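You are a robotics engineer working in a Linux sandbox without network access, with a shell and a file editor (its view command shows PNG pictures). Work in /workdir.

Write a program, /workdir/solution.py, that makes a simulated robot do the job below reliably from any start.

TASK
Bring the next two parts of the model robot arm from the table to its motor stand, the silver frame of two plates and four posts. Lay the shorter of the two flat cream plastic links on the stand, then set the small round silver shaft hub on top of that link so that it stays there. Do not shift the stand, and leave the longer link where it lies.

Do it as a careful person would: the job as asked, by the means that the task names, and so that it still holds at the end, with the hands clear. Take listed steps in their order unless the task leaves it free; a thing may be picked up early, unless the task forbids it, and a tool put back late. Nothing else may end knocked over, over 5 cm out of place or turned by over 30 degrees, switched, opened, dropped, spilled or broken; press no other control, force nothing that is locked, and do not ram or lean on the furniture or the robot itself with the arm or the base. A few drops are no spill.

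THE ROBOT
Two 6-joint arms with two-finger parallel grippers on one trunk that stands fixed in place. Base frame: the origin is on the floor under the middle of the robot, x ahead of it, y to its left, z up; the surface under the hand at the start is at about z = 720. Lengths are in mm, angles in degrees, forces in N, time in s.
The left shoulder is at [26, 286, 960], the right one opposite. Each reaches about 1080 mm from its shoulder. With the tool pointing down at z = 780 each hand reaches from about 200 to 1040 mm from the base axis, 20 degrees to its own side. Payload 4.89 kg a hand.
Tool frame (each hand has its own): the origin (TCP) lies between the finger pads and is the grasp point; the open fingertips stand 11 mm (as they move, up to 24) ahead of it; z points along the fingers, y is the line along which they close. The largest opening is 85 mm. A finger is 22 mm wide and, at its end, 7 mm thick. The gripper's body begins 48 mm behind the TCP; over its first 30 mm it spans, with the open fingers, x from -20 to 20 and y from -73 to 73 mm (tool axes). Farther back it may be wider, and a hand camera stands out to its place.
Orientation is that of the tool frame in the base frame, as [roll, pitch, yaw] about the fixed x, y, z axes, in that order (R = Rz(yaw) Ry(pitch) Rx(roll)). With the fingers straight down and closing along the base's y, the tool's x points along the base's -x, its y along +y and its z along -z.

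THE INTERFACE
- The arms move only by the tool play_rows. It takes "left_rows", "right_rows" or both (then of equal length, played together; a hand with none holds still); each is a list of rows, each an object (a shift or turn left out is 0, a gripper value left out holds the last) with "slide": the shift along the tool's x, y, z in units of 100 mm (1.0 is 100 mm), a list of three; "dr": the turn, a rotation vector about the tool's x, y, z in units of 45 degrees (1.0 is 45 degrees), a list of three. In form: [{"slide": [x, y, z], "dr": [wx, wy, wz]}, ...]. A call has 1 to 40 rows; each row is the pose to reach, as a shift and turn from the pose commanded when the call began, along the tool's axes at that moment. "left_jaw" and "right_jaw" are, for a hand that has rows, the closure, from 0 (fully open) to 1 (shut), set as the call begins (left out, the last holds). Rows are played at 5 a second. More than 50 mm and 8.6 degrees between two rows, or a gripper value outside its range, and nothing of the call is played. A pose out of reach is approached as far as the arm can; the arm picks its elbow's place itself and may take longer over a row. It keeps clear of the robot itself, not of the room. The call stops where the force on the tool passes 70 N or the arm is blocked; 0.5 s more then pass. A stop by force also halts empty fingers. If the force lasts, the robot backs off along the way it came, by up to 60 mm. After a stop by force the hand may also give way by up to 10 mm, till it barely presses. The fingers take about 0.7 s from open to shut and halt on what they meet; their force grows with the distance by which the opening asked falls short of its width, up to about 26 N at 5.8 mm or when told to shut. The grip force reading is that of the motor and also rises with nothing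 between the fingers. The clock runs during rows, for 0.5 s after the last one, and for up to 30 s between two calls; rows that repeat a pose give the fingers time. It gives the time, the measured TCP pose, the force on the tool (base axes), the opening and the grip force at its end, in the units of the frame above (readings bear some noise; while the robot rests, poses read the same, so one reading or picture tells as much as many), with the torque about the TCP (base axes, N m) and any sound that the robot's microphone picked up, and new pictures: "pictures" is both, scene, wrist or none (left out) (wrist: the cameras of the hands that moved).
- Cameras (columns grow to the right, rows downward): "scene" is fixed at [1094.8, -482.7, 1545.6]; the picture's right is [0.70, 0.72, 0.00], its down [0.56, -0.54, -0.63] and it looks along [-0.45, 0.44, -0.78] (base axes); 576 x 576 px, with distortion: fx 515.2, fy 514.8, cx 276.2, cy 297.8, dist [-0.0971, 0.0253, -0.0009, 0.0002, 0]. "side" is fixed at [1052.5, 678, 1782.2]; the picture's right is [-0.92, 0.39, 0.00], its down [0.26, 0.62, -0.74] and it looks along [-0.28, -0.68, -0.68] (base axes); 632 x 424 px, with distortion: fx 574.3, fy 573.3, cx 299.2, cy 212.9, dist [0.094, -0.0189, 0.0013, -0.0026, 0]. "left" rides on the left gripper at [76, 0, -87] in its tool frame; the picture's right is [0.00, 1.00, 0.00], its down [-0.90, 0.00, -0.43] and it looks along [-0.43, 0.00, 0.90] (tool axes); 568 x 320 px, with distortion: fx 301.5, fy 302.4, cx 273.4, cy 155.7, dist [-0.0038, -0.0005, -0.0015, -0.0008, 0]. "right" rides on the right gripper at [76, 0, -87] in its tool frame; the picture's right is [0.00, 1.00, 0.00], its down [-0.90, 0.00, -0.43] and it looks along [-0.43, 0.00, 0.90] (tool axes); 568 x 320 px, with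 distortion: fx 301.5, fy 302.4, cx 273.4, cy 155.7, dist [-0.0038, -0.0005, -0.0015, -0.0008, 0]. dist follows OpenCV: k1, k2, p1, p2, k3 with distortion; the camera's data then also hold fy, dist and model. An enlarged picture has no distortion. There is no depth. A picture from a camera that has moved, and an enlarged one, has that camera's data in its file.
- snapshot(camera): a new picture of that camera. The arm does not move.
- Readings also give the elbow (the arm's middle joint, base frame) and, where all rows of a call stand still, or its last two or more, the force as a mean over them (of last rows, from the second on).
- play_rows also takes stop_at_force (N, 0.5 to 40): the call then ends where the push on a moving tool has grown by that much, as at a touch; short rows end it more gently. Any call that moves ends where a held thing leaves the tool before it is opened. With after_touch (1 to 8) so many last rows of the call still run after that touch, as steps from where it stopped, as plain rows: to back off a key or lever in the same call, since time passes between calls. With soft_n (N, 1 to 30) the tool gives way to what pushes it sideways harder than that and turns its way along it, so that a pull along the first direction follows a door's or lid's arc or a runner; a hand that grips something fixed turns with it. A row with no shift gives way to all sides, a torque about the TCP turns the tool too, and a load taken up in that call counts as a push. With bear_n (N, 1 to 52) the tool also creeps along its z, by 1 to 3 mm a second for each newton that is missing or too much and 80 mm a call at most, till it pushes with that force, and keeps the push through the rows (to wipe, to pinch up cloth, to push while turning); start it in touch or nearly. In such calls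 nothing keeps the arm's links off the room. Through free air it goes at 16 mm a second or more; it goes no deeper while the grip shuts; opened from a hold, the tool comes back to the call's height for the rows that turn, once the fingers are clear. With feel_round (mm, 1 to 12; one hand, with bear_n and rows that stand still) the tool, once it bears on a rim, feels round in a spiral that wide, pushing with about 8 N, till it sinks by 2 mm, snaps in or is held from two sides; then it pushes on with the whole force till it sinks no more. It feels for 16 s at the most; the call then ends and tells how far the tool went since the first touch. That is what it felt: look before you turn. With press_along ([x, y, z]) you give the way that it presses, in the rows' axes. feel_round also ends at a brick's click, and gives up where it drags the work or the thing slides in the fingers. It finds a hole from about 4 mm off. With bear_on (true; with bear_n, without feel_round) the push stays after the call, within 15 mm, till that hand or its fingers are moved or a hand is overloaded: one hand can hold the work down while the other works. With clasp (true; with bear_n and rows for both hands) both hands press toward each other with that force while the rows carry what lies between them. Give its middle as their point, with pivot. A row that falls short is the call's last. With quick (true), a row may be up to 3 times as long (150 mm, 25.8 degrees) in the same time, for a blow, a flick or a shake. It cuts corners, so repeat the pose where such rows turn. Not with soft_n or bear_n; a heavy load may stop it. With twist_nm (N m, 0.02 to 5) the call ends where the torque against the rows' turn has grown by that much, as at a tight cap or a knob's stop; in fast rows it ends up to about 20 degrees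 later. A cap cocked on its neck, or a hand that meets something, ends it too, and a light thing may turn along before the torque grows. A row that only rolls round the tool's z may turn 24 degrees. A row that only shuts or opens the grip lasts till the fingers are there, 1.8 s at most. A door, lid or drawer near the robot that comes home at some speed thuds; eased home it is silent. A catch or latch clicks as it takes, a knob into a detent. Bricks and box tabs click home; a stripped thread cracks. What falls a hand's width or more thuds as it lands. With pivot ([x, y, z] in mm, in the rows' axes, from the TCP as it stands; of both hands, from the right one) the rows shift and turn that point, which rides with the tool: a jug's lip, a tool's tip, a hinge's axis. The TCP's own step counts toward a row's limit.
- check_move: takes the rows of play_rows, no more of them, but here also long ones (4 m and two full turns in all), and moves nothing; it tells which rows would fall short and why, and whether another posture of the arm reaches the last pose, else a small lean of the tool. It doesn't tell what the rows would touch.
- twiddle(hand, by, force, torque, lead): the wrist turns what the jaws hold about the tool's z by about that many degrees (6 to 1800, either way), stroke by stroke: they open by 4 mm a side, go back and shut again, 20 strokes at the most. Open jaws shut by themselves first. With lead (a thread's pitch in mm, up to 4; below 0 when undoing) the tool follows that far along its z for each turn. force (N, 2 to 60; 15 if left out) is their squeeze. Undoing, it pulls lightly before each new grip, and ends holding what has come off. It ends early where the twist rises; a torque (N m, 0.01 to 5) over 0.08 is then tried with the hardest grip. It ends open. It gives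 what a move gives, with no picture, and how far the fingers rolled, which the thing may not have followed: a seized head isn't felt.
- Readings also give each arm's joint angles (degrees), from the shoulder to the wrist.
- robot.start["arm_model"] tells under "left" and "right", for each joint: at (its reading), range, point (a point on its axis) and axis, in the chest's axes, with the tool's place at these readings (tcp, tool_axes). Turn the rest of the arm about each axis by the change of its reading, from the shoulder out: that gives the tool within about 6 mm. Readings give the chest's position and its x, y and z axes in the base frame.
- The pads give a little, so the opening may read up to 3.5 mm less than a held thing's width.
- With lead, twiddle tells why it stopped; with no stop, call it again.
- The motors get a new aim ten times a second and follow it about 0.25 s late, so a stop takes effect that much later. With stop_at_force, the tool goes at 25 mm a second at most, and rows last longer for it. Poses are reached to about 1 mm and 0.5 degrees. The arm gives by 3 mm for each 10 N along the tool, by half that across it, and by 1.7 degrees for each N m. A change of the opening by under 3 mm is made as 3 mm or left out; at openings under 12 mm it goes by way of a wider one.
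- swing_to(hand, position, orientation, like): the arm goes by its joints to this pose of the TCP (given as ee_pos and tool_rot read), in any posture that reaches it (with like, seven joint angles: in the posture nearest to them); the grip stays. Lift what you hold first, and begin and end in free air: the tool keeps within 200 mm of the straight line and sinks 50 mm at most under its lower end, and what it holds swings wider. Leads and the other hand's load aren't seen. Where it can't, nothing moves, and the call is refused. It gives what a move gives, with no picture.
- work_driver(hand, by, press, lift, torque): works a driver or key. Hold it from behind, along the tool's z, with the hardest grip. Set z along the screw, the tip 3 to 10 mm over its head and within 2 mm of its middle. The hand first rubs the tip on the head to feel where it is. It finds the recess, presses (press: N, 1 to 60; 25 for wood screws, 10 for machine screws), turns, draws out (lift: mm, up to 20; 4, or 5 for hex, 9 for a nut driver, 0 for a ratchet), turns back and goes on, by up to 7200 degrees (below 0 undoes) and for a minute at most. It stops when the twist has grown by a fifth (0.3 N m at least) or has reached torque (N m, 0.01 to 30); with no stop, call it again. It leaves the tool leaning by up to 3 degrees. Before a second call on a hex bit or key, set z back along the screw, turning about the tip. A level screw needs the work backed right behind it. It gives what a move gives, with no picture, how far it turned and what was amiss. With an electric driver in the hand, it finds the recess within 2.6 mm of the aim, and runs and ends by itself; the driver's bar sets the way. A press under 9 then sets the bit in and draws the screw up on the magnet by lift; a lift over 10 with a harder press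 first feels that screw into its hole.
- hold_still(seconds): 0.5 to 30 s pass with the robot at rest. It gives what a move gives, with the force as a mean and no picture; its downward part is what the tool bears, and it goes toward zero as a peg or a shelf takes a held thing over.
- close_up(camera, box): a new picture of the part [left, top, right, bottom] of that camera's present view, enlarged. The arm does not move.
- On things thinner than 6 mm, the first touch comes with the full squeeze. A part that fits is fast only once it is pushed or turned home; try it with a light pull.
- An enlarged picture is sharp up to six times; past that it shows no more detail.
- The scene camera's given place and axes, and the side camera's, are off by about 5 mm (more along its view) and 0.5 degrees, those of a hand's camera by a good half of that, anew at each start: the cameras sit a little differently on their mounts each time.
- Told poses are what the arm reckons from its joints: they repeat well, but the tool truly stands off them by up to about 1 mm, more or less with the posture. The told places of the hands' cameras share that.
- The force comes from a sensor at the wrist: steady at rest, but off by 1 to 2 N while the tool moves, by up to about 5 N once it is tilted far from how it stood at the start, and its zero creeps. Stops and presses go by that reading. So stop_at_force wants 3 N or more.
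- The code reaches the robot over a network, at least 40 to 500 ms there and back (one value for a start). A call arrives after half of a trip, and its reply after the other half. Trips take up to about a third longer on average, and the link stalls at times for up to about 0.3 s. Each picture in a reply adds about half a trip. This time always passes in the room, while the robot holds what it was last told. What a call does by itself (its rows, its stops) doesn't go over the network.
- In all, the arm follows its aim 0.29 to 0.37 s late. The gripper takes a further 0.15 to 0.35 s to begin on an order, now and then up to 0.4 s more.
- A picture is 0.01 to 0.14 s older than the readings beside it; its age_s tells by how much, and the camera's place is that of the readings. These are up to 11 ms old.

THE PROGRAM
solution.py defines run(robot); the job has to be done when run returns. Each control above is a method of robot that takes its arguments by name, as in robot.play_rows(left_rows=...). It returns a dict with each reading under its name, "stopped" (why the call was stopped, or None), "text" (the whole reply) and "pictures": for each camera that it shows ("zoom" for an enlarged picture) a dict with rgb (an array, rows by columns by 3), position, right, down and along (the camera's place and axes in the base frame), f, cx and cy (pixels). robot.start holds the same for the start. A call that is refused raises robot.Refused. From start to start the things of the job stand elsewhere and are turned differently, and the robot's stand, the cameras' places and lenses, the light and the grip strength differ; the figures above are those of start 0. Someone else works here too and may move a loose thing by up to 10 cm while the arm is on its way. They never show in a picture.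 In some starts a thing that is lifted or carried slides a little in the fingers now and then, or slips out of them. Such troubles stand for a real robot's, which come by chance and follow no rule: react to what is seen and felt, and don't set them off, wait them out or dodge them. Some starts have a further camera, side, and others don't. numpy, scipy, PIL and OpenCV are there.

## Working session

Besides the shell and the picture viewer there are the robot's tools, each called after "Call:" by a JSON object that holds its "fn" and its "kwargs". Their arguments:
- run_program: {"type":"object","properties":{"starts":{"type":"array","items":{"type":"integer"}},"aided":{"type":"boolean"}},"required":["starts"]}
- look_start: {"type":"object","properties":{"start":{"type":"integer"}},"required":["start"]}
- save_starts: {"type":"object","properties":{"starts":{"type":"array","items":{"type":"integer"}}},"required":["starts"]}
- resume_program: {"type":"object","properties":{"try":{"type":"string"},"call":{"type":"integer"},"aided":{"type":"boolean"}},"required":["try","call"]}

Start 0 reads:
time_s: 0.0
left_ee_pos: [537.1, 160.5, 1085.7]
left_tool_rot: [180.0, 0.0, -180.0]
left_ft_force: [0.0, 0.0, 0.0]
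left_moment: [0.0, 0.0, 0.0]
left_opening: 85.1
left_gripper_force: 0.0
left_joint angles: [14.2, 5.2, 0.0, 93.0, 98.2, 90.0, 14.3]
left_elbow: [94.9, 404.0, 1382.9]
right_ee_pos: [515.2, -301.2, 1122.0]
right_tool_rot: [-180.0, 0.0, 180.0]
right_ft_force: [0.0, 0.0, 0.0]
right_moment: [0.0, 0.0, 0.0]
right_opening: 85.1
right_gripper_force: 0.1
right_joint angles: [-1.9, -5.5, 0.0, 98.3, 92.8, 90.0, -1.9]
right_elbow: [20.1, -412.0, 1383.1]
chest position: [0.2, -0.0, 959.9]
chest axes: [[1.0, 0.0, 0.0], [0.0, 1.0, 0.0], [0.0, 0.0, 1.0]]
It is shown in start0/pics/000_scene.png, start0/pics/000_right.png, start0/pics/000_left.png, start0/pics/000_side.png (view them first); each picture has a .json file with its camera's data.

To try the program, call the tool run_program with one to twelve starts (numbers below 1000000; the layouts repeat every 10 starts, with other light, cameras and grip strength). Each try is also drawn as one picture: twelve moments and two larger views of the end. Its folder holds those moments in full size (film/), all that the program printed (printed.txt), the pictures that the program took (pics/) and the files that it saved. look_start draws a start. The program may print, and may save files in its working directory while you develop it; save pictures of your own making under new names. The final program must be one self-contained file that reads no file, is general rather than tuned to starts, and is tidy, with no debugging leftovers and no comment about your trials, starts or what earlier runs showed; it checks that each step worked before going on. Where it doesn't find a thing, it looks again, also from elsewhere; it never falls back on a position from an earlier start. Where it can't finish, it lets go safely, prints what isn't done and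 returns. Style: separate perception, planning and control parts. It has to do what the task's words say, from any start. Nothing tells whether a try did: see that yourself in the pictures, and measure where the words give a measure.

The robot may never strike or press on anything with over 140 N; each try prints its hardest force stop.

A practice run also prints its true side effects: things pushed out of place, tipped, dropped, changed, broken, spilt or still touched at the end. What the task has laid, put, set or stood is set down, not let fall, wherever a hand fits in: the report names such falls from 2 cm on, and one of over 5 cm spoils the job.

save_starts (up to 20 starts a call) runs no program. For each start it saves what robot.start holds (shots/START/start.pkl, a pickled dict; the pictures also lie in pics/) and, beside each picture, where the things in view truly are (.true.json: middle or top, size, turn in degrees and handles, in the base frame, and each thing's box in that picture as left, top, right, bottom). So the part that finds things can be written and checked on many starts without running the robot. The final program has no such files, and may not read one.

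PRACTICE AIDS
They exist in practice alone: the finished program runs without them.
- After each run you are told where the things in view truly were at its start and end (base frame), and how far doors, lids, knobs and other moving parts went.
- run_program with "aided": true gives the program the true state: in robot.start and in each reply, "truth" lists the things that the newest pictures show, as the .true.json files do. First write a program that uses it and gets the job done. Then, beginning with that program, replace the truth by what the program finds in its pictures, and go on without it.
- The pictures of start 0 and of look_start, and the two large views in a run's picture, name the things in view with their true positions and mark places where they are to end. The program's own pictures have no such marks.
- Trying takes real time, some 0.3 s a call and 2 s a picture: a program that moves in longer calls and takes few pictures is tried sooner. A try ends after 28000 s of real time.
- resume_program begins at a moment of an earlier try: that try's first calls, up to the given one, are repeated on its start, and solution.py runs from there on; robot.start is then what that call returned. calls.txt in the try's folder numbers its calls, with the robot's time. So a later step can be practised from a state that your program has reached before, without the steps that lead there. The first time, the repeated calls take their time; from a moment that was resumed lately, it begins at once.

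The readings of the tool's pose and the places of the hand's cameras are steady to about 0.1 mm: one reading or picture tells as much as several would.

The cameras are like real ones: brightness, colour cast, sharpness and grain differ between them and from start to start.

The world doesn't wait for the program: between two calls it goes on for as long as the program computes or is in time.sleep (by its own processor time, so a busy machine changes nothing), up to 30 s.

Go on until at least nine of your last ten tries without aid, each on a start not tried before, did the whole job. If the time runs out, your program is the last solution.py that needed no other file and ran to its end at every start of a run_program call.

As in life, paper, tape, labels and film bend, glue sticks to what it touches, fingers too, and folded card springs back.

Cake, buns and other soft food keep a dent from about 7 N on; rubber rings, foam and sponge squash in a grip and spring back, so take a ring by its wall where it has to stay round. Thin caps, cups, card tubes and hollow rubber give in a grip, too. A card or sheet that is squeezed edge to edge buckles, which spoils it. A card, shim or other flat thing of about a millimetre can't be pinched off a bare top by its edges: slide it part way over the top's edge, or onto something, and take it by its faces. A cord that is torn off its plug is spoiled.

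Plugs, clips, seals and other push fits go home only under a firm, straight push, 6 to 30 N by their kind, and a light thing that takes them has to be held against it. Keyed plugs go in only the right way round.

```bash
cd /workdir; ls -laR . | head -50; cat start0/pics/*.json
```

```text
.:
total 16
drwxr-xr-x  4 agent agent 4096 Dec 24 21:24 .
drwxr-xr-x 22 root  root  4096 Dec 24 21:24 ..
drwxr-xr-x  2 agent agent 4096 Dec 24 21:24 pics
drwxr-xr-x  3 agent agent 4096 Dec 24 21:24 start0

./pics:
total 8
drwxr-xr-x 2 agent agent 4096 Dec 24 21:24 .
drwxr-xr-x 4 agent agent 4096 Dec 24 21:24 ..

./start0:
total 12
drwxr-xr-x 3 agent agent 4096 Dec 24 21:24 .
drwxr-xr-x 4 agent agent 4096 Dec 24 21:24 ..
drwxr-xr-x 2 agent agent 4096 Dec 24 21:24 pics

./start0/pics:
total 1380
drwxr-xr-x 2 agent agent   4096 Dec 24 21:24 .
drwxr-xr-x 3 agent agent   4096 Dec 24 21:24 ..
-rw-r--r-- 1 agent agent    275 Jan  1  1970 000_left.json
-rw-r--r-- 1 agent agent 228170 Jan  1  1970 000_left.png
-rw-r--r-- 1 agent agent    274 Jan  1  1970 000_right.json
-rw-r--r-- 1 agent agent 246132 Jan  1  1970 000_right.png
-rw-r--r-- 1 agent agent    276 Jan  1  1970 000_scene.json
-rw-r--r-- 1 agent agent 499491 Jan  1  1970 000_scene.png
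-rw-r--r-- 1 agent agent    274 Jan  1  1970 000_side.json
-rw-r--r-- 1 agent agent 406770 Jan  1  1970 000_side.png
{"position": [460.8, 160.4, 1173.0], "right": [-0.0017, 1.0, -0.0004], "down": [0.9027, 0.0016, 0.4302], "along": [0.4302, 0.0004, -0.9027], "f": 301.5, "cx": 273.4, "cy": 155.7, "fy": 302.4, "dist": [-0.0038, -0.0005, -0.0015, -0.0008, 0], "model": "radial", "age_s": 0.075}{"position": [438.3, -301.4, 1209.5], "right": [-0.0012, 1.0, 0.0001], "down": [0.9029, 0.001, 0.4298], "along": [0.4298, 0.0005, -0.9029], "f": 301.5, "cx": 273.4, "cy": 155.7, "fy": 302.4, "dist": [-0.0038, -0.0005, -0.0015, -0.0008, 0], "model": "radial", "age_s": 0.076}{"position": [1094.8, -482.7, 1545.6], "right": [0.6957, 0.7184, 0.0], "down": [0.5586, -0.5409, -0.6288], "along": [-0.4517, 0.4374, -0.7776], "f": 515.2, "cx": 276.2, "cy": 297.8, "fy": 514.8, "dist": [-0.0971, 0.0253, -0.0009, 0.0002, 0], "model": "radial", "age_s": 0.096}{"position": [1052.5, 678.0, 1782.2], "right": [-0.9229, 0.3851, 0.0], "down": [0.2601, 0.6232, -0.7375], "along": [-0.284, -0.6806, -0.6753], "f": 574.3, "cx": 299.2, "cy": 212.9, "fy": 573.3, "dist": [0.094, -0.0189, 0.0013, -0.0026, 0], "model": "radial", "age_s": 0.078}
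```

View /workdir/start0/pics/000_scene.png

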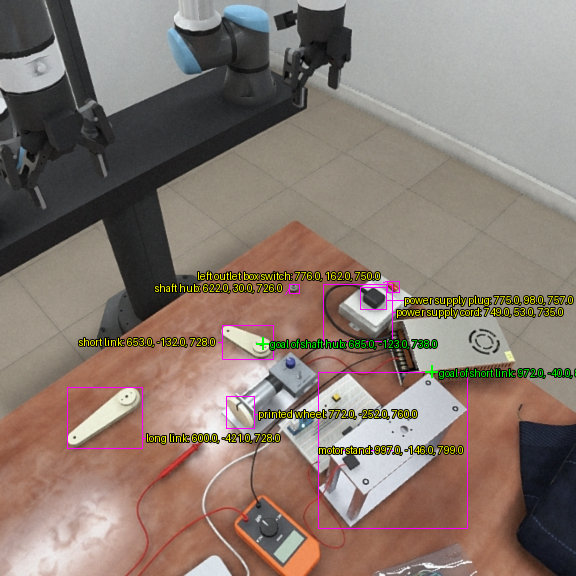

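View /workdir/start0/pics/000_right.png

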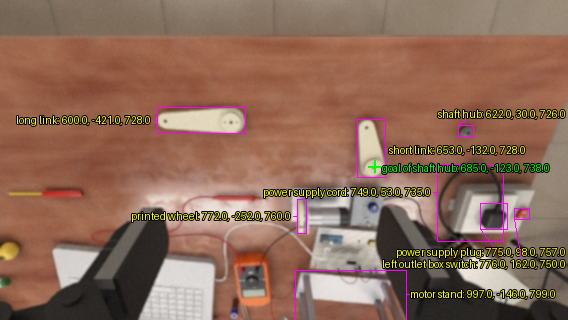

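View /workdir/start0/pics/000_left.png

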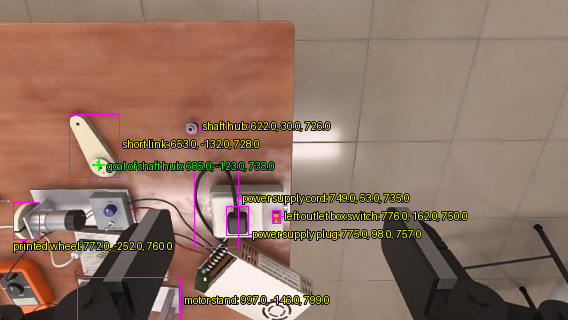

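View /workdir/start0/pics/000_side.png

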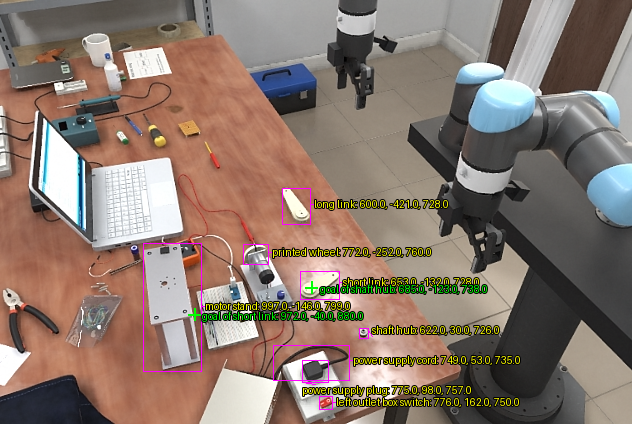

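Call:
{"fn": "save_starts", "kwargs": {"starts": [0,1,2,3,4,5,6,7,8,9,10,11,12,13,14,15,16,17,18,19]}}

```text
shots/0: start.pkl, pics/000_scene.true.json, pics/000_right.true.json, pics/000_left.true.json, pics/000_side.true.json
shots/1: start.pkl, pics/000_scene.true.json, pics/000_right.true.json, pics/000_left.true.json, pics/000_side.true.json
shots/2: start.pkl, pics/000_scene.true.json, pics/000_right.true.json, pics/000_left.true.json, pics/000_side.true.json
shots/3: start.pkl, pics/000_scene.true.json, pics/000_right.true.json, pics/000_left.true.json, pics/000_side.true.json
shots/4: start.pkl, pics/000_scene.true.json, pics/000_right.true.json, pics/000_left.true.json, pics/000_side.true.json
shots/5: start.pkl, pics/000_scene.true.json, pics/000_right.true.json, pics/000_left.true.json, pics/000_side.true.json
shots/6: start.pkl, pics/000_scene.true.json, pics/000_right.true.json, pics/000_left.true.json, pics/000_side.true.json
shots/7: start.pkl, pics/000_scene.true.json, pics/000_right.true.json, pics/000_left.true.json, pics/000_side.true.json
shots/8: start.pkl, pics/000_scene.true.json, pics/000_right.true.json, pics/000_left.true.json, pics/000_side.true.json
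shots/9: start.pkl, pics/000_scene.true.json, pics/000_right.true.json, pics/000_left.true.json, pics/000_side.true.json
shots/10: start.pkl, pics/000_scene.true.json, pics/000_right.true.json, pics/000_left.true.json, pics/000_side.true.json
shots/11: start.pkl, pics/000_scene.true.json, pics/000_right.true.json, pics/000_left.true.json, pics/000_side.true.json
shots/12: start.pkl, pics/000_scene.true.json, pics/000_right.true.json, pics/000_left.true.json, pics/000_side.true.json
shots/13: start.pkl, pics/000_scene.true.json, pics/000_right.true.json, pics/000_left.true.json, pics/000_side.true.json
shots/14: start.pkl, pics/000_scene.true.json, pics/000_right.true.json, pics/000_left.true.json, pics/000_side.true.json
shots/15: start.pkl, pics/000_scene.true.json, pics/000_right.true.json, pics/000_left.true.json, pics/000_side.true.json
shots/16: start.pkl, pics/000_scene.true.json, pics/000_right.true.json, pics/000_left.true.json, pics/000_side.true.json
shots/17: start.pkl, pics/000_scene.true.json, pics/000_right.true.json, pics/000_left.true.json, pics/000_side.true.json
shots/18: start.pkl, pics/000_scene.true.json, pics/000_right.true.json, pics/000_left.true.json, pics/000_side.true.json
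shots/19: start.pkl, pics/000_scene.true.json, pics/000_right.true.json, pics/000_left.true.json, pics/000_side.true.json
```

```bash
cd /workdir; ls shots/0 shots/0/pics; cat shots/0/pics/000_scene.true.json; echo; python3 -c "
import pickle
d=pickle.load(open('shots/0/start.pkl','rb'))
for k,v in d.items():
    if k=='pictures':
        for c,p in v.items(): print(c,{a:(b if a!='rgb' else b.shape) for a,b in p.items()})
    else: print(k,repr(v))
"; nproc; free -g; python3 -V; pip list 2>/dev/null
```

```text
shots/0:
pics
start.pkl

shots/0/pics:
000_left.json
000_left.png
000_left.true.json
000_right.json
000_right.png
000_right.true.json
000_scene.json
000_scene.png
000_scene.true.json
000_side.json
000_side.png
000_side.true.json
{"time_s": 0.0, "things": [{"name": "short link", "centre": [653.0, -132.0, 728.0], "size": [110.0, 44.0, 17.0], "yaw": -164.0, "tilt": 0, "foot_top_z": [720.0, 737.0], "box": [222, 325, 273, 359]}, {"name": "motor stand", "centre": [997.0, -146.0, 799.0], "size": [203.0, 77.0, 159.0], "yaw": -98.0, "tilt": 0, "foot_top_z": [720.0, 879.0], "box": [318, 372, 467, 528]}, {"name": "shaft hub", "centre": [622.0, 30.0, 726.0], "size": [20.0, 20.0, 12.0], "yaw": 55.0, "tilt": 0, "foot_top_z": [720.0, 732.0], "box": [289, 284, 299, 293]}, {"name": "power supply plug", "centre": [775.0, 98.0, 757.0], "size": [34.0, 36.0, 41.0], "yaw": -90.0, "tilt": 0, "foot_top_z": [736.0, 777.0], "box": [360, 287, 386, 309]}, {"name": "left outlet box switch", "centre": [776.0, 162.0, 750.0], "handles": [[776.0, 162.0, 753.0]], "moves": "turns", "axis": [0.0, 1.0, 0.0], "pivot": [775.0, 162.0, 747.0], "now": 10.0, "shut_open": [-10.0, 10.0], "box": [387, 281, 399, 292]}, {"name": "long link", "centre": [600.0, -421.0, 728.0], "size": [145.0, 44.0, 17.0], "yaw":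 -90.0, "tilt": 0, "foot_top_z": [720.0, 737.0], "box": [67, 387, 142, 448]}, {"name": "power supply cord", "centre": [749.0, 53.0, 735.0], "corners": [[846.0, 69.0, 740.0], [698.0, 88.0, 749.0], [688.0, 55.0, 728.0], [809.0, 33.0, 726.0]], "top_z": 770.0, "box": [323, 284, 392, 341]}, {"name": "printed wheel", "centre": [772.0, -252.0, 760.0], "moves": "turns", "axis": [0.0, -1.0, 0.0], "pivot": [772.0, -250.0, 760.0], "now": 0.0, "shut_open": [0.0, 360.0], "box": [226, 396, 254, 428]}]}
stopped None
text 'time_s: 0.0\nleft_ee_pos: [537.1, 160.5, 1085.7]\nleft_tool_rot: [180.0, 0.0, -180.0]\nleft_ft_force: [0.0, 0.0, 0.0]\nleft_moment: [0.0, 0.0, 0.0]\nleft_opening: 85.1\nleft_gripper_force: 0.0\nleft_joint angles: [14.2, 5.2, 0.0, 93.0, 98.2, 90.0, 14.3]\nleft_elbow: [94.9, 404.0, 1382.9]\nright_ee_pos: [515.2, -301.2, 1122.0]\nright_tool_rot: [-180.0, 0.0, 180.0]\nright_ft_force: [0.0, 0.0, 0.0]\nright_moment: [0.0, 0.0, 0.0]\nright_opening: 85.1\nright_gripper_force: 0.1\nright_joint angles: [-1.9, -5.5, 0.0, 98.3, 92.8, 90.0, -1.9]\nright_elbow: [20.1, -412.0, 1383.1]\nchest position: [0.2, -0.0, 959.9]\nchest axes: [[1.0, 0.0, 0.0], [0.0, 1.0, 0.0], [0.0, 0.0, 1.0]]'
time_s 0.0
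left_ee_pos [537.1, 160.5, 1085.7]
left_tool_rot [180.0, 0.0, -180.0]
left_ft_force [0.0, 0.0, 0.0]
left_moment [0.0, 0.0, 0.0]
left_opening 85.1
left_gripper_force 0.0
left_joint angles [14.2, 5.2, 0.0, 93.0, 98.2, 90.0, 14.3]
left_elbow [94.9, 404.0, 1382.9]
right_ee_pos [515.2, -301.2, 1122.0]
right_tool_rot [-180.0, 0.0, 180.0]
right_ft_force [0.0, 0.0, 0.0]
right_moment [0.0, 0.0, 0.0]
right_opening 85.1
right_gripper_force 0.1
right_joint angles [-1.9, -5.5, 0.0, 98.3, 92.8, 90.0, -1.9]
right_elbow [20.1, -412.0, 1383.1]
chest position [0.2, -0.0, 959.9]
chest axes [[1.0, 0.0, 0.0], [0.0, 1.0, 0.0], [0.0, 0.0, 1.0]]
scene {'position': array([1094.8, -482.7, 1545.6]), 'right': array([0.6957, 0.7184, 0.    ]), 'down': array([ 0.5586, -0.5409, -0.6288]), 'along': array([-0.4517,  0.4374, -0.7776]), 'f': 515.2, 'cx': 276.2, 'cy': 297.8, 'fy': 514.8, 'dist': array([-0.0971,  0.0253, -0.0009,  0.0002,  0.    ]), 'model': 'radial', 'age_s': 0.096, 'rgb': (576, 576, 3)}
right {'position': array([ 438.3, -301.4, 1209.5]), 'right': array([-1.2e-03,  1.0e+00,  1.0e-04]), 'down': array([0.9029, 0.001 , 0.4298]), 'along': array([ 4.298e-01,  5.000e-04, -9.029e-01]), 'f': 301.5, 'cx': 273.4, 'cy': 155.7, 'fy': 302.4, 'dist': array([-0.0038, -0.0005, -0.0015, -0.0008,  0.    ]), 'model': 'radial', 'age_s': 0.076, 'rgb': (320, 568, 3)}
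left {'position': array([ 460.8,  160.4, 1173. ]), 'right': array([-1.7e-03,  1.0e+00, -4.0e-04]), 'down': array([0.9027, 0.0016, 0.4302]), 'along': array([ 4.302e-01,  4.000e-04, -9.027e-01]), 'f': 301.5, 'cx': 273.4, 'cy': 155.7, 'fy': 302.4, 'dist': array([-0.0038, -0.0005, -0.0015, -0.0008,  0.    ]), 'model': 'radial', 'age_s': 0.075, 'rgb': (320, 568, 3)}
side {'position': array([1052.5,  678. , 1782.2]), 'right': array([-0.9229,  0.3851,  0.    ]), 'down': array([ 0.2601,  0.6232, -0.7375]), 'along': array([-0.284 , -0.6806, -0.6753]), 'f': 574.3, 'cx': 299.2, 'cy': 212.9, 'fy': 573.3, 'dist': array([ 0.094 , -0.0189,  0.0013, -0.0026,  0.    ]), 'model': 'radial', 'age_s': 0.078, 'rgb': (424, 632, 3)}
arm_model {'left': {'at': [14.25, 5.15, 0.0, 93.0, 98.19, 89.98, 14.26], 'range': [[-170.0, 170.0], [-95.0, 112.0], [0.0, 0.0], [2.0, 164.0], [-66.0, 273.0], [-170.0, 170.0], [-175.0, 175.0]], 'point': [[60.0, 420.0, 0.0], [26.0, 286.2, 0.0], [26.0, 286.2, 0.0], [95.3, 403.8, 423.3], [471.4, 308.3, 367.7], [440.1, 185.2, 367.7], [537.1, 160.6, 267.8]], 'axis': [[0.0, 0.0, -1.0], [0.2461, 0.9693, 0.0], [0.0, 0.0, 0.0], [0.2461, 0.9693, 0.0], [-0.2461, -0.9693, 0.0], [0.9693, -0.2461, 0.0007], [-0.0006, 0.0005, 1.0]], 'slides': [False, False, False, False, False, False, False], 'tcp': [537.2, 160.5, 125.7], 'tool_axes': [[-1.0, -0.0003, -0.0006], [-0.0003, 1.0, -0.0005], [0.0006, -0.0005, -1.0]]}, 'right': {'at': [-1.91, -5.49, 0.0, 98.26, 92.79, 90.0, -1.9], 'range': [[-170.0, 170.0], [-95.0, 112.0], [0.0, 0.0], [2.0, 164.0], [-66.0, 273.0], [-170.0, 170.0], [-175.0, 175.0]], 'point': [[60.0, -420.0, 0.0], [64.6, -282.1, 0.0], [64.6, -282.1, 0.0], [19.6, -411.7, 423.1], [411.0, -424.7, 404.1], [415.2, -297.8, 404.1], [515.1, -301.1, 304.1]], 'axis': [[0.0, 0.0, 1.0],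 [0.0333, 0.9994, 0.0], [0.0, 0.0, 0.0], [0.0333, 0.9994, 0.0], [-0.0333, -0.9994, 0.0], [-0.9994, 0.0333, -0.0002], [0.0002, 0.0, -1.0]], 'slides': [False, False, False, False, False, False, False], 'tcp': [515.2, -301.1, 162.1], 'tool_axes': [[-1.0, 0.0001, -0.0002], [0.0001, 1.0, 0.0], [0.0002, 0.0, -1.0]]}}
2
               total        used        free      shared  buff/cache   available
Mem:               3           0           3           0           0           3
Swap:              0           0           0
Python 3.13.15
```

```bash
cd /workdir; python3 -c "
import pickle,json,glob
for s in range(20):
    d=pickle.load(open(f'shots/{s}/start.pkl','rb'))
    T={}
    for f in glob.glob(f'shots/{s}/pics/*.true.json'):
        for t in json.load(open(f))['things']: T[t['name']]=t
    print(s,list(d['pictures']),d['left_ee_pos'],d['right_ee_pos'],d['chest position'], d['left_tool_rot'])
    for n in ['short link','long link','shaft hub','motor stand']:
        t=T.get(n)
        print('    ',n,t and (t['centre'],t['size'],t['yaw'],t['tilt'],t['foot_top_z']))
    print('    ',{c:(p['rgb'].shape,p['f'],p['position'].tolist()) for c,p in d['pictures'].items()})
"; python3 -c "import cv2,scipy,numpy,PIL;print(cv2.__version__,scipy.__version__,numpy.__version__,PIL.__version__)"; python3 -c "import matplotlib" ; python3 -c "import sklearn"
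```

```text
0 ['scene', 'right', 'left', 'side'] [537.1, 160.5, 1085.7] [515.2, -301.2, 1122.0] [0.2, -0.0, 959.9] [180.0, 0.0, -180.0]
     short link ([653.0, -132.0, 728.0], [110.0, 44.0, 17.0], -164.0, 0, [720.0, 737.0])
     long link ([600.0, -421.0, 728.0], [145.0, 44.0, 17.0], -90.0, 0, [720.0, 737.0])
     shaft hub ([622.0, 30.0, 726.0], [20.0, 20.0, 12.0], 55.0, 0, [720.0, 732.0])
     motor stand ([997.0, -146.0, 799.0], [203.0, 77.0, 159.0], -98.0, 0, [720.0, 879.0])
     {'scene': ((576, 576, 3), 515.2, [1094.8, -482.7, 1545.6]), 'right': ((320, 568, 3), 301.5, [438.3, -301.4, 1209.5]), 'left': ((320, 568, 3), 301.5, [460.8, 160.4, 1173.0]), 'side': ((424, 632, 3), 574.3, [1052.5, 678.0, 1782.2])}
1 ['scene', 'right', 'left', 'side'] [519.5, 210.4, 1105.2] [563.3, -189.9, 1120.0] [0.1, 0.0, 960.3] [-180.0, 0.0, -180.0]
     short link ([552.0, 68.0, 728.0], [110.0, 44.0, 17.0], -61.0, 0, [720.0, 737.0])
     long link ([600.0, -321.0, 728.0], [145.0, 44.0, 17.0], -90.0, 0, [720.0, 737.0])
     shaft hub ([515.0, -59.0, 726.0], [20.0, 20.0, 12.0], 30.0, 0, [720.0, 732.0])
     motor stand ([997.0, -46.0, 799.0], [203.0, 77.0, 159.0], -98.0, 0, [720.0, 879.0])
     {'scene': ((576, 576, 3), 564.4, [1242.0, 247.5, 1535.2]), 'right': ((320, 568, 3), 301.5, [487.0, -190.4, 1207.1]), 'left': ((320, 568, 3), 301.5, [443.0, 210.3, 1192.3]), 'side': ((424, 632, 3), 574.3, [1001.0, 824.7, 1777.2])}
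2 ['scene', 'right', 'left', 'side'] [592.1, 191.5, 1084.2] [583.8, -205.6, 1029.1] [-0.0, -0.0, 960.0] [180.0, 0.0, -180.0]
     short link ([533.0, -6.0, 728.0], [110.0, 44.0, 17.0], 67.0, 0, [720.0, 737.0])
     long link ([600.0, -371.0, 728.0], [145.0, 44.0, 17.0], -90.0, 0, [720.0, 737.0])
     shaft hub ([646.0, 2.0, 726.0], [20.0, 20.0, 12.0], -69.0, 0, [720.0, 732.0])
     motor stand ([997.0, -96.0, 799.0], [203.0, 77.0, 159.0], -98.0, 0, [720.0, 879.0])
     {'scene': ((576, 576, 3), 664.2, [1417.9, -56.0, 1384.4]), 'right': ((320, 568, 3), 301.5, [507.9, -205.4, 1116.2]), 'left': ((320, 568, 3), 301.5, [515.9, 191.8, 1171.3]), 'side': ((424, 632, 3), 574.3, [1127.3, 944.6, 1564.0])}
3 ['scene', 'right', 'left', 'side'] [536.4, 163.4, 1114.5] [505.2, -241.2, 1093.1] [-0.0, -0.0, 959.9] [-180.0, 0.0, -180.0]
     short link ([457.0, -64.0, 728.0], [110.0, 44.0, 17.0], 107.0, 0, [720.0, 737.0])
     long link ([550.0, -421.0, 728.0], [145.0, 44.0, 17.0], -90.0, 0, [720.0, 737.0])
     shaft hub ([459.0, 134.0, 726.0], [20.0, 20.0, 12.0], 92.0, 0, [720.0, 732.0])
     motor stand ([947.0, -146.0, 799.0], [203.0, 77.0, 159.0], -98.0, 0, [720.0, 879.0])
     {'scene': ((576, 576, 3), 715.1, [-70.6, 918.7, 1343.3]), 'right': ((320, 568, 3), 301.5, [428.9, -240.8, 1180.2]), 'left': ((320, 568, 3), 301.5, [460.1, 163.2, 1201.6]), 'side': ((424, 632, 3), 524.3, [1075.9, 536.0, 1424.1])}
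4 ['scene', 'right', 'left', 'side'] [553.5, 88.9, 1073.9] [474.1, -374.1, 1101.9] [0.1, -0.0, 959.9] [180.0, 0.0, -180.0]
     short link ([573.0, -262.0, 728.0], [110.0, 44.0, 17.0], 141.0, 0, [720.0, 737.0])
     long link ([600.0, -421.0, 728.0], [145.0, 44.0, 17.0], -90.0, 0, [720.0, 737.0])
     shaft hub ([619.0, -167.0, 726.0], [20.0, 20.0, 12.0], 2.0, 0, [720.0, 732.0])
     motor stand ([997.0, -146.0, 799.0], [203.0, 77.0, 159.0], -98.0, 0, [720.0, 879.0])
     {'scene': ((576, 576, 3), 476.8, [1150.0, -533.8, 1491.7]), 'right': ((320, 568, 3), 301.5, [397.2, -373.5, 1189.0]), 'left': ((320, 568, 3), 301.5, [476.9, 89.3, 1161.2]), 'side': ((424, 632, 3), 465.4, [1229.5, 129.7, 1491.8])}
5 ['scene', 'right', 'left', 'side'] [624.7, 130.5, 1068.4] [639.2, -294.4, 1021.0] [0.1, -0.0, 960.1] [180.0, 0.0, 180.0]
     short link ([601.0, -144.0, 728.0], [110.0, 44.0, 17.0], -127.0, 0, [720.0, 737.0])
     long link ([650.0, -421.0, 728.0], [145.0, 44.0, 17.0], -90.0, 0, [720.0, 737.0])
     shaft hub ([707.0, -13.0, 726.0], [20.0, 20.0, 12.0], -149.0, 0, [720.0, 732.0])
     motor stand ([1047.0, -146.0, 799.0], [203.0, 77.0, 159.0], -98.0, 0, [720.0, 879.0])
     {'scene': ((576, 576, 3), 630.7, [1028.1, -675.4, 1472.6]), 'right': ((320, 568, 3), 301.5, [563.6, -294.3, 1108.5]), 'left': ((320, 568, 3), 301.5, [548.5, 130.3, 1155.7]), 'side': ((424, 632, 3), 574.3, [1524.4, -21.9, 1837.3])}
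6 ['scene', 'right', 'left', 'side'] [604.7, 189.4, 1039.6] [653.4, -290.5, 1049.4] [-0.0, -0.0, 960.0] [-180.0, 0.0, -180.0]
     short link ([629.0, -202.0, 728.0], [110.0, 44.0, 17.0], -58.0, 0, [720.0, 737.0])
     long link ([600.0, -371.0, 728.0], [145.0, 44.0, 17.0], -90.0, 0, [720.0, 737.0])
     shaft hub ([562.0, 63.0, 726.0], [20.0, 20.0, 12.0], -109.0, 0, [720.0, 732.0])
     motor stand ([997.0, -96.0, 799.0], [203.0, 77.0, 159.0], -98.0, 0, [720.0, 879.0])
     {'scene': ((576, 576, 3), 470.7, [980.6, 583.4, 1407.5]), 'right': ((320, 568, 3), 301.5, [577.5, -290.8, 1136.7]), 'left': ((320, 568, 3), 301.5, [528.4, 189.1, 1126.6]), 'side': ((424, 632, 3), 574.3, [1670.7, -98.9, 1603.9])}
7 ['scene', 'right', 'left', 'side'] [575.4, 196.1, 1024.8] [631.9, -288.9, 1058.1] [0.1, -0.2, 960.1] [-179.9, 0.1, -180.0]
     short link ([603.0, -87.0, 728.0], [110.0, 44.0, 17.0], 63.0, 0, [720.0, 737.0])
     long link ([600.0, -421.0, 728.0], [145.0, 44.0, 17.0], -90.0, 0, [720.0, 737.0])
     shaft hub ([652.0, 26.0, 726.0], [20.0, 20.0, 12.0], -79.0, 0, [720.0, 732.0])
     motor stand ([997.0, -146.0, 799.0], [203.0, 77.0, 159.0], -98.0, 0, [720.0, 879.0])
     {'scene': ((576, 576, 3), 585.8, [1041.1, -530.0, 1551.8]), 'right': ((320, 568, 3), 301.5, [555.2, -288.3, 1145.4]), 'left': ((320, 568, 3), 301.5, [499.0, 196.4, 1111.5]), 'side': ((424, 632, 3), 574.3, [1304.1, 391.8, 1879.9])}
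8 ['scene', 'right', 'left', 'side'] [553.1, 88.8, 1033.0] [533.1, -302.4, 1054.7] [0.2, 0.1, 960.1] [180.0, -0.1, -179.9]
     short link ([624.0, -209.0, 728.0], [110.0, 44.0, 17.0], 52.0, 0, [720.0, 737.0])
     long link ([600.0, -421.0, 728.0], [145.0, 44.0, 17.0], -90.0, 0, [720.0, 737.0])
     shaft hub ([517.0, -12.0, 726.0], [20.0, 20.0, 12.0], 30.0, 0, [720.0, 732.0])
     motor stand ([997.0, -146.0, 799.0], [203.0, 77.0, 159.0], -98.0, 0, [720.0, 879.0])
     {'scene': ((576, 576, 3), 526.2, [1204.9, -110.8, 1602.7]), 'right': ((320, 568, 3), 301.5, [457.1, -302.1, 1141.9]), 'left': ((320, 568, 3), 301.5, [477.4, 88.4, 1120.4]), 'side': ((424, 632, 3), 574.3, [1246.1, 471.2, 1824.4])}
9 ['scene', 'right', 'left', 'side'] [510.3, 233.0, 1112.1] [637.5, -378.7, 1126.8] [-0.1, 0.1, 960.0] [180.0, 0.0, 180.0]
     short link ([572.0, -133.0, 728.0], [110.0, 44.0, 17.0], 103.0, 0, [720.0, 737.0])
     long link ([600.0, -371.0, 728.0], [145.0, 44.0, 17.0], -90.0, 0, [720.0, 737.0])
     shaft hub ([654.0, 129.0, 726.0], [20.0, 20.0, 12.0], 23.0, 0, [720.0, 732.0])
     motor stand ([997.0, -96.0, 799.0], [203.0, 77.0, 159.0], -98.0, 0, [720.0, 879.0])
     {'scene': ((576, 576, 3), 481.0, [1326.9, 263.3, 1364.1]), 'right': ((320, 568, 3), 301.5, [560.7, -379.0, 1213.8]), 'left': ((320, 568, 3), 301.5, [433.5, 233.1, 1199.3]), 'side': ((424, 632, 3), 544.0, [222.6, -628.0, 1364.1])}
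10 ['scene', 'right', 'left', 'side'] [582.5, 236.4, 1032.5] [658.4, -437.3, 1059.3] [0.1, 0.0, 959.9] [-180.0, 0.0, -180.0]
     short link ([653.0, -132.0, 728.0], [110.0, 44.0, 17.0], -164.0, 0, [720.0, 737.0])
     long link ([600.0, -421.0, 728.0], [145.0, 44.0, 17.0], -90.0, 0, [720.0, 737.0])
     shaft hub ([622.0, 30.0, 726.0], [20.0, 20.0, 12.0], 55.0, 0, [720.0, 732.0])
     motor stand ([997.0, -146.0, 799.0], [203.0, 77.0, 159.0], -98.0, 0, [720.0, 879.0])
     {'scene': ((576, 576, 3), 459.2, [1160.5, 260.6, 1516.1]), 'right': ((320, 568, 3), 301.5, [582.3, -436.4, 1146.6]), 'left': ((320, 568, 3), 301.5, [506.1, 236.9, 1119.8]), 'side': ((424, 632, 3), 441.4, [1071.8, -550.2, 1516.0])}
11 ['scene', 'right', 'left', 'side'] [643.5, 358.7, 1125.9] [640.9, -154.2, 1027.6] [-0.0, 0.1, 960.0] [180.0, 0.0, 180.0]
     short link ([552.0, 68.0, 728.0], [110.0, 44.0, 17.0], -61.0, 0, [720.0, 737.0])
     long link ([600.0, -321.0, 728.0], [145.0, 44.0, 17.0], -90.0, 0, [720.0, 737.0])
     shaft hub ([515.0, -59.0, 726.0], [20.0, 20.0, 12.0], 30.0, 0, [720.0, 732.0])
     motor stand ([997.0, -46.0, 799.0], [203.0, 77.0, 159.0], -98.0, 0, [720.0, 879.0])
     {'scene': ((576, 576, 3), 540.4, [1259.2, 13.0, 1616.3]), 'right': ((320, 568, 3), 301.5, [565.0, -153.5, 1114.8]), 'left': ((320, 568, 3), 301.5, [567.4, 358.5, 1213.3]), 'side': ((424, 632, 3), 574.3, [461.9, 879.9, 1375.5])}
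12 ['scene', 'right', 'left', 'side'] [526.4, 192.5, 1126.0] [616.6, -325.1, 1097.4] [0.0, -0.1, 960.1] [-180.0, 0.0, -180.0]
     short link ([533.0, -6.0, 728.0], [110.0, 44.0, 17.0], 67.0, 0, [720.0, 737.0])
     long link ([600.0, -371.0, 728.0], [145.0, 44.0, 17.0], -90.0, 0, [720.0, 737.0])
     shaft hub ([646.0, 2.0, 726.0], [20.0, 20.0, 12.0], -69.0, 0, [720.0, 732.0])
     motor stand ([997.0, -96.0, 799.0], [203.0, 77.0, 159.0], -98.0, 0, [720.0, 879.0])
     {'scene': ((576, 576, 3), 548.9, [1360.7, 166.1, 1375.1]), 'right': ((320, 568, 3), 301.5, [540.6, -324.8, 1184.7]), 'left': ((320, 568, 3), 301.5, [450.1, 192.3, 1213.1]), 'side': ((424, 632, 3), 574.3, [986.5, -1052.6, 1555.4])}
13 ['scene', 'right', 'left', 'side'] [532.5, 174.0, 1070.4] [657.2, -282.1, 1066.3] [0.1, 0.1, 960.1] [180.0, -0.2, 179.7]
     short link ([457.0, -64.0, 728.0], [110.0, 44.0, 17.0], 107.0, 0, [720.0, 737.0])
     long link ([550.0, -421.0, 728.0], [145.0, 44.0, 17.0], -90.0, 0, [720.0, 737.0])
     shaft hub ([459.0, 134.0, 726.0], [20.0, 20.0, 12.0], 92.0, 0, [720.0, 732.0])
     motor stand ([947.0, -146.0, 799.0], [203.0, 77.0, 159.0], -98.0, 0, [720.0, 879.0])
     {'scene': ((576, 576, 3), 715.1, [1456.5, -133.8, 1177.0]), 'right': ((320, 568, 3), 301.5, [581.7, -282.4, 1153.8]), 'left': ((320, 568, 3), 301.5, [456.5, 174.0, 1157.8]), 'side': ((424, 632, 3), 540.0, [1078.3, 357.8, 1563.1])}
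14 ['scene', 'right', 'left', 'side'] [558.0, 53.3, 1065.1] [481.5, -419.7, 1051.6] [0.1, 0.1, 960.1] [-180.0, 0.0, 180.0]
     short link ([573.0, -262.0, 728.0], [110.0, 44.0, 17.0], 141.0, 0, [720.0, 737.0])
     long link ([600.0, -421.0, 728.0], [145.0, 44.0, 17.0], -90.0, 0, [720.0, 737.0])
     shaft hub ([619.0, -167.0, 726.0], [20.0, 20.0, 12.0], 2.0, 0, [720.0, 732.0])
     motor stand ([997.0, -146.0, 799.0], [203.0, 77.0, 159.0], -98.0, 0, [720.0, 879.0])
     {'scene': ((576, 576, 3), 715.1, [-72.3, -1051.9, 1108.5]), 'right': ((320, 568, 3), 301.5, [404.8, -419.5, 1139.1]), 'left': ((320, 568, 3), 301.5, [481.4, 53.8, 1152.3]), 'side': ((424, 632, 3), 553.2, [1271.4, 190.9, 1379.6])}
15 ['scene', 'right', 'left', 'side'] [539.0, 154.7, 1125.7] [628.1, -347.0, 1095.2] [-0.1, 0.0, 960.0] [180.0, 0.1, -180.0]
     short link ([601.0, -143.0, 728.0], [110.0, 44.0, 17.0], -127.0, 0, [720.0, 737.0])
     long link ([650.0, -421.0, 728.0], [145.0, 44.0, 17.0], -90.0, 0, [720.0, 737.0])
     shaft hub ([707.0, -13.0, 726.0], [20.0, 20.0, 12.0], -149.0, 0, [720.0, 732.0])
     motor stand ([1047.0, -146.0, 799.0], [203.0, 77.0, 159.0], -98.0, 0, [720.0, 879.0])
     {'scene': ((576, 576, 3), 621.6, [1444.9, 15.9, 1377.6]), 'right': ((320, 568, 3), 301.5, [551.0, -346.5, 1182.9]), 'left': ((320, 568, 3), 301.5, [462.2, 155.0, 1212.7]), 'side': ((424, 632, 3), 546.8, [840.2, -812.8, 1377.8])}
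16 ['scene', 'right', 'left', 'side'] [548.7, 112.3, 1110.5] [529.6, -274.3, 1122.9] [-0.1, -0.1, 960.1] [180.0, 0.0, 179.9]
     short link ([629.0, -202.0, 728.0], [110.0, 44.0, 17.0], -58.0, 0, [720.0, 737.0])
     long link ([600.0, -371.0, 728.0], [145.0, 44.0, 17.0], -90.0, 0, [720.0, 737.0])
     shaft hub ([562.0, 63.0, 726.0], [20.0, 20.0, 12.0], -109.0, 0, [720.0, 732.0])
     motor stand ([997.0, -96.0, 799.0], [203.0, 77.0, 159.0], -98.0, 0, [720.0, 879.0])
     {'scene': ((576, 576, 3), 601.3, [1208.1, 151.0, 1562.7]), 'right': ((320, 568, 3), 301.5, [453.9, -273.8, 1210.3]), 'left': ((320, 568, 3), 301.5, [472.5, 112.6, 1198.0]), 'side': ((424, 632, 3), 434.6, [1097.3, -479.2, 1562.6])}
17 ['scene', 'right', 'left', 'side'] [676.3, 203.4, 1032.8] [658.9, -365.9, 1066.0] [0.1, 0.0, 959.9] [-180.0, 0.0, -180.0]
     short link ([603.0, -87.0, 728.0], [110.0, 44.0, 17.0], 63.0, 0, [720.0, 737.0])
     long link ([600.0, -421.0, 728.0], [145.0, 44.0, 17.0], -90.0, 0, [720.0, 737.0])
     shaft hub ([652.0, 26.0, 726.0], [20.0, 20.0, 12.0], -79.0, 0, [720.0, 732.0])
     motor stand ([997.0, -146.0, 799.0], [203.0, 77.0, 159.0], -98.0, 0, [720.0, 879.0])
     {'scene': ((576, 576, 3), 562.6, [1255.5, -328.8, 1510.2]), 'right': ((320, 568, 3), 301.5, [581.6, -365.7, 1153.4]), 'left': ((320, 568, 3), 301.5, [599.7, 203.4, 1120.4]), 'side': ((424, 632, 3), 574.3, [1503.0, 233.2, 1750.5])}
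18 ['scene', 'right', 'left', 'side'] [555.6, 76.8, 1110.8] [531.9, -313.7, 1122.9] [0.3, 0.1, 960.0] [180.0, 0.0, 180.0]
     short link ([624.0, -209.0, 728.0], [110.0, 44.0, 17.0], 52.0, 0, [720.0, 737.0])
     long link ([600.0, -421.0, 728.0], [145.0, 44.0, 17.0], -90.0, 0, [720.0, 737.0])
     shaft hub ([517.0, -12.0, 726.0], [20.0, 20.0, 12.0], 30.0, 0, [720.0, 732.0])
     motor stand ([997.0, -146.0, 799.0], [203.0, 77.0, 159.0], -98.0, 0, [720.0, 879.0])
     {'scene': ((576, 576, 3), 645.7, [1127.8, 456.5, 1895.4]), 'right': ((320, 568, 3), 301.5, [456.4, -313.1, 1210.4]), 'left': ((320, 568, 3), 301.5, [479.3, 76.8, 1198.1]), 'side': ((424, 632, 3), 502.3, [909.6, -581.0, 1620.0])}
19 ['scene', 'right', 'left', 'side'] [643.5, 218.2, 1036.7] [537.8, -254.1, 1022.9] [-0.1, -0.1, 960.0] [-179.9, 0.0, -179.9]
     short link ([572.0, -133.0, 728.0], [110.0, 44.0, 17.0], 103.0, 0, [720.0, 737.0])
     long link ([600.0, -371.0, 728.0], [145.0, 44.0, 17.0], -90.0, 0, [720.0, 737.0])
     shaft hub ([654.0, 129.0, 726.0], [20.0, 20.0, 12.0], 23.0, 0, [720.0, 732.0])
     motor stand ([997.0, -96.0, 799.0], [203.0, 77.0, 159.0], -98.0, 0, [720.0, 879.0])
     {'scene': ((576, 576, 3), 547.9, [1236.0, -211.9, 1558.6]), 'right': ((320, 568, 3), 301.5, [461.2, -254.7, 1110.1]), 'left': ((320, 568, 3), 301.5, [567.1, 218.0, 1123.9]), 'side': ((424, 632, 3), 574.3, [1141.5, 488.7, 1450.1])}
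4.12.0 1.16.1 2.3.5 12.3.0Traceback (most recent call last):
  File "<string>", line 1, in <module>
    import matplotlib
ModuleNotFoundError: No module named 'matplotlib'
Traceback (most recent call last):
  File "<string>", line 1, in <module>
    import sklearn
ModuleNotFoundError: No module named 'sklearn'
```

```bash
cd /workdir; mkdir -p tmp; python3 -c "
import pickle,cv2,numpy as np
for name,rng in [('a',range(0,6)),('b',range(6,12))]:
  ims=[]
  for s in rng:
    d=pickle.load(open(f'shots/{s}/start.pkl','rb'))
    im=d['pictures']['scene']['rgb'][:,:,::-1].copy()
    im=cv2.resize(im,(576,576))
    cv2.putText(im,str(s),(10,30),0,1,(0,255,255),2)
    ims.append(im)
  cv2.imwrite(f'tmp/scene_{name}.png',np.vstack([np.hstack(ims[:3]),np.hstack(ims[3:])]))
"
```

```text
(no output)
```

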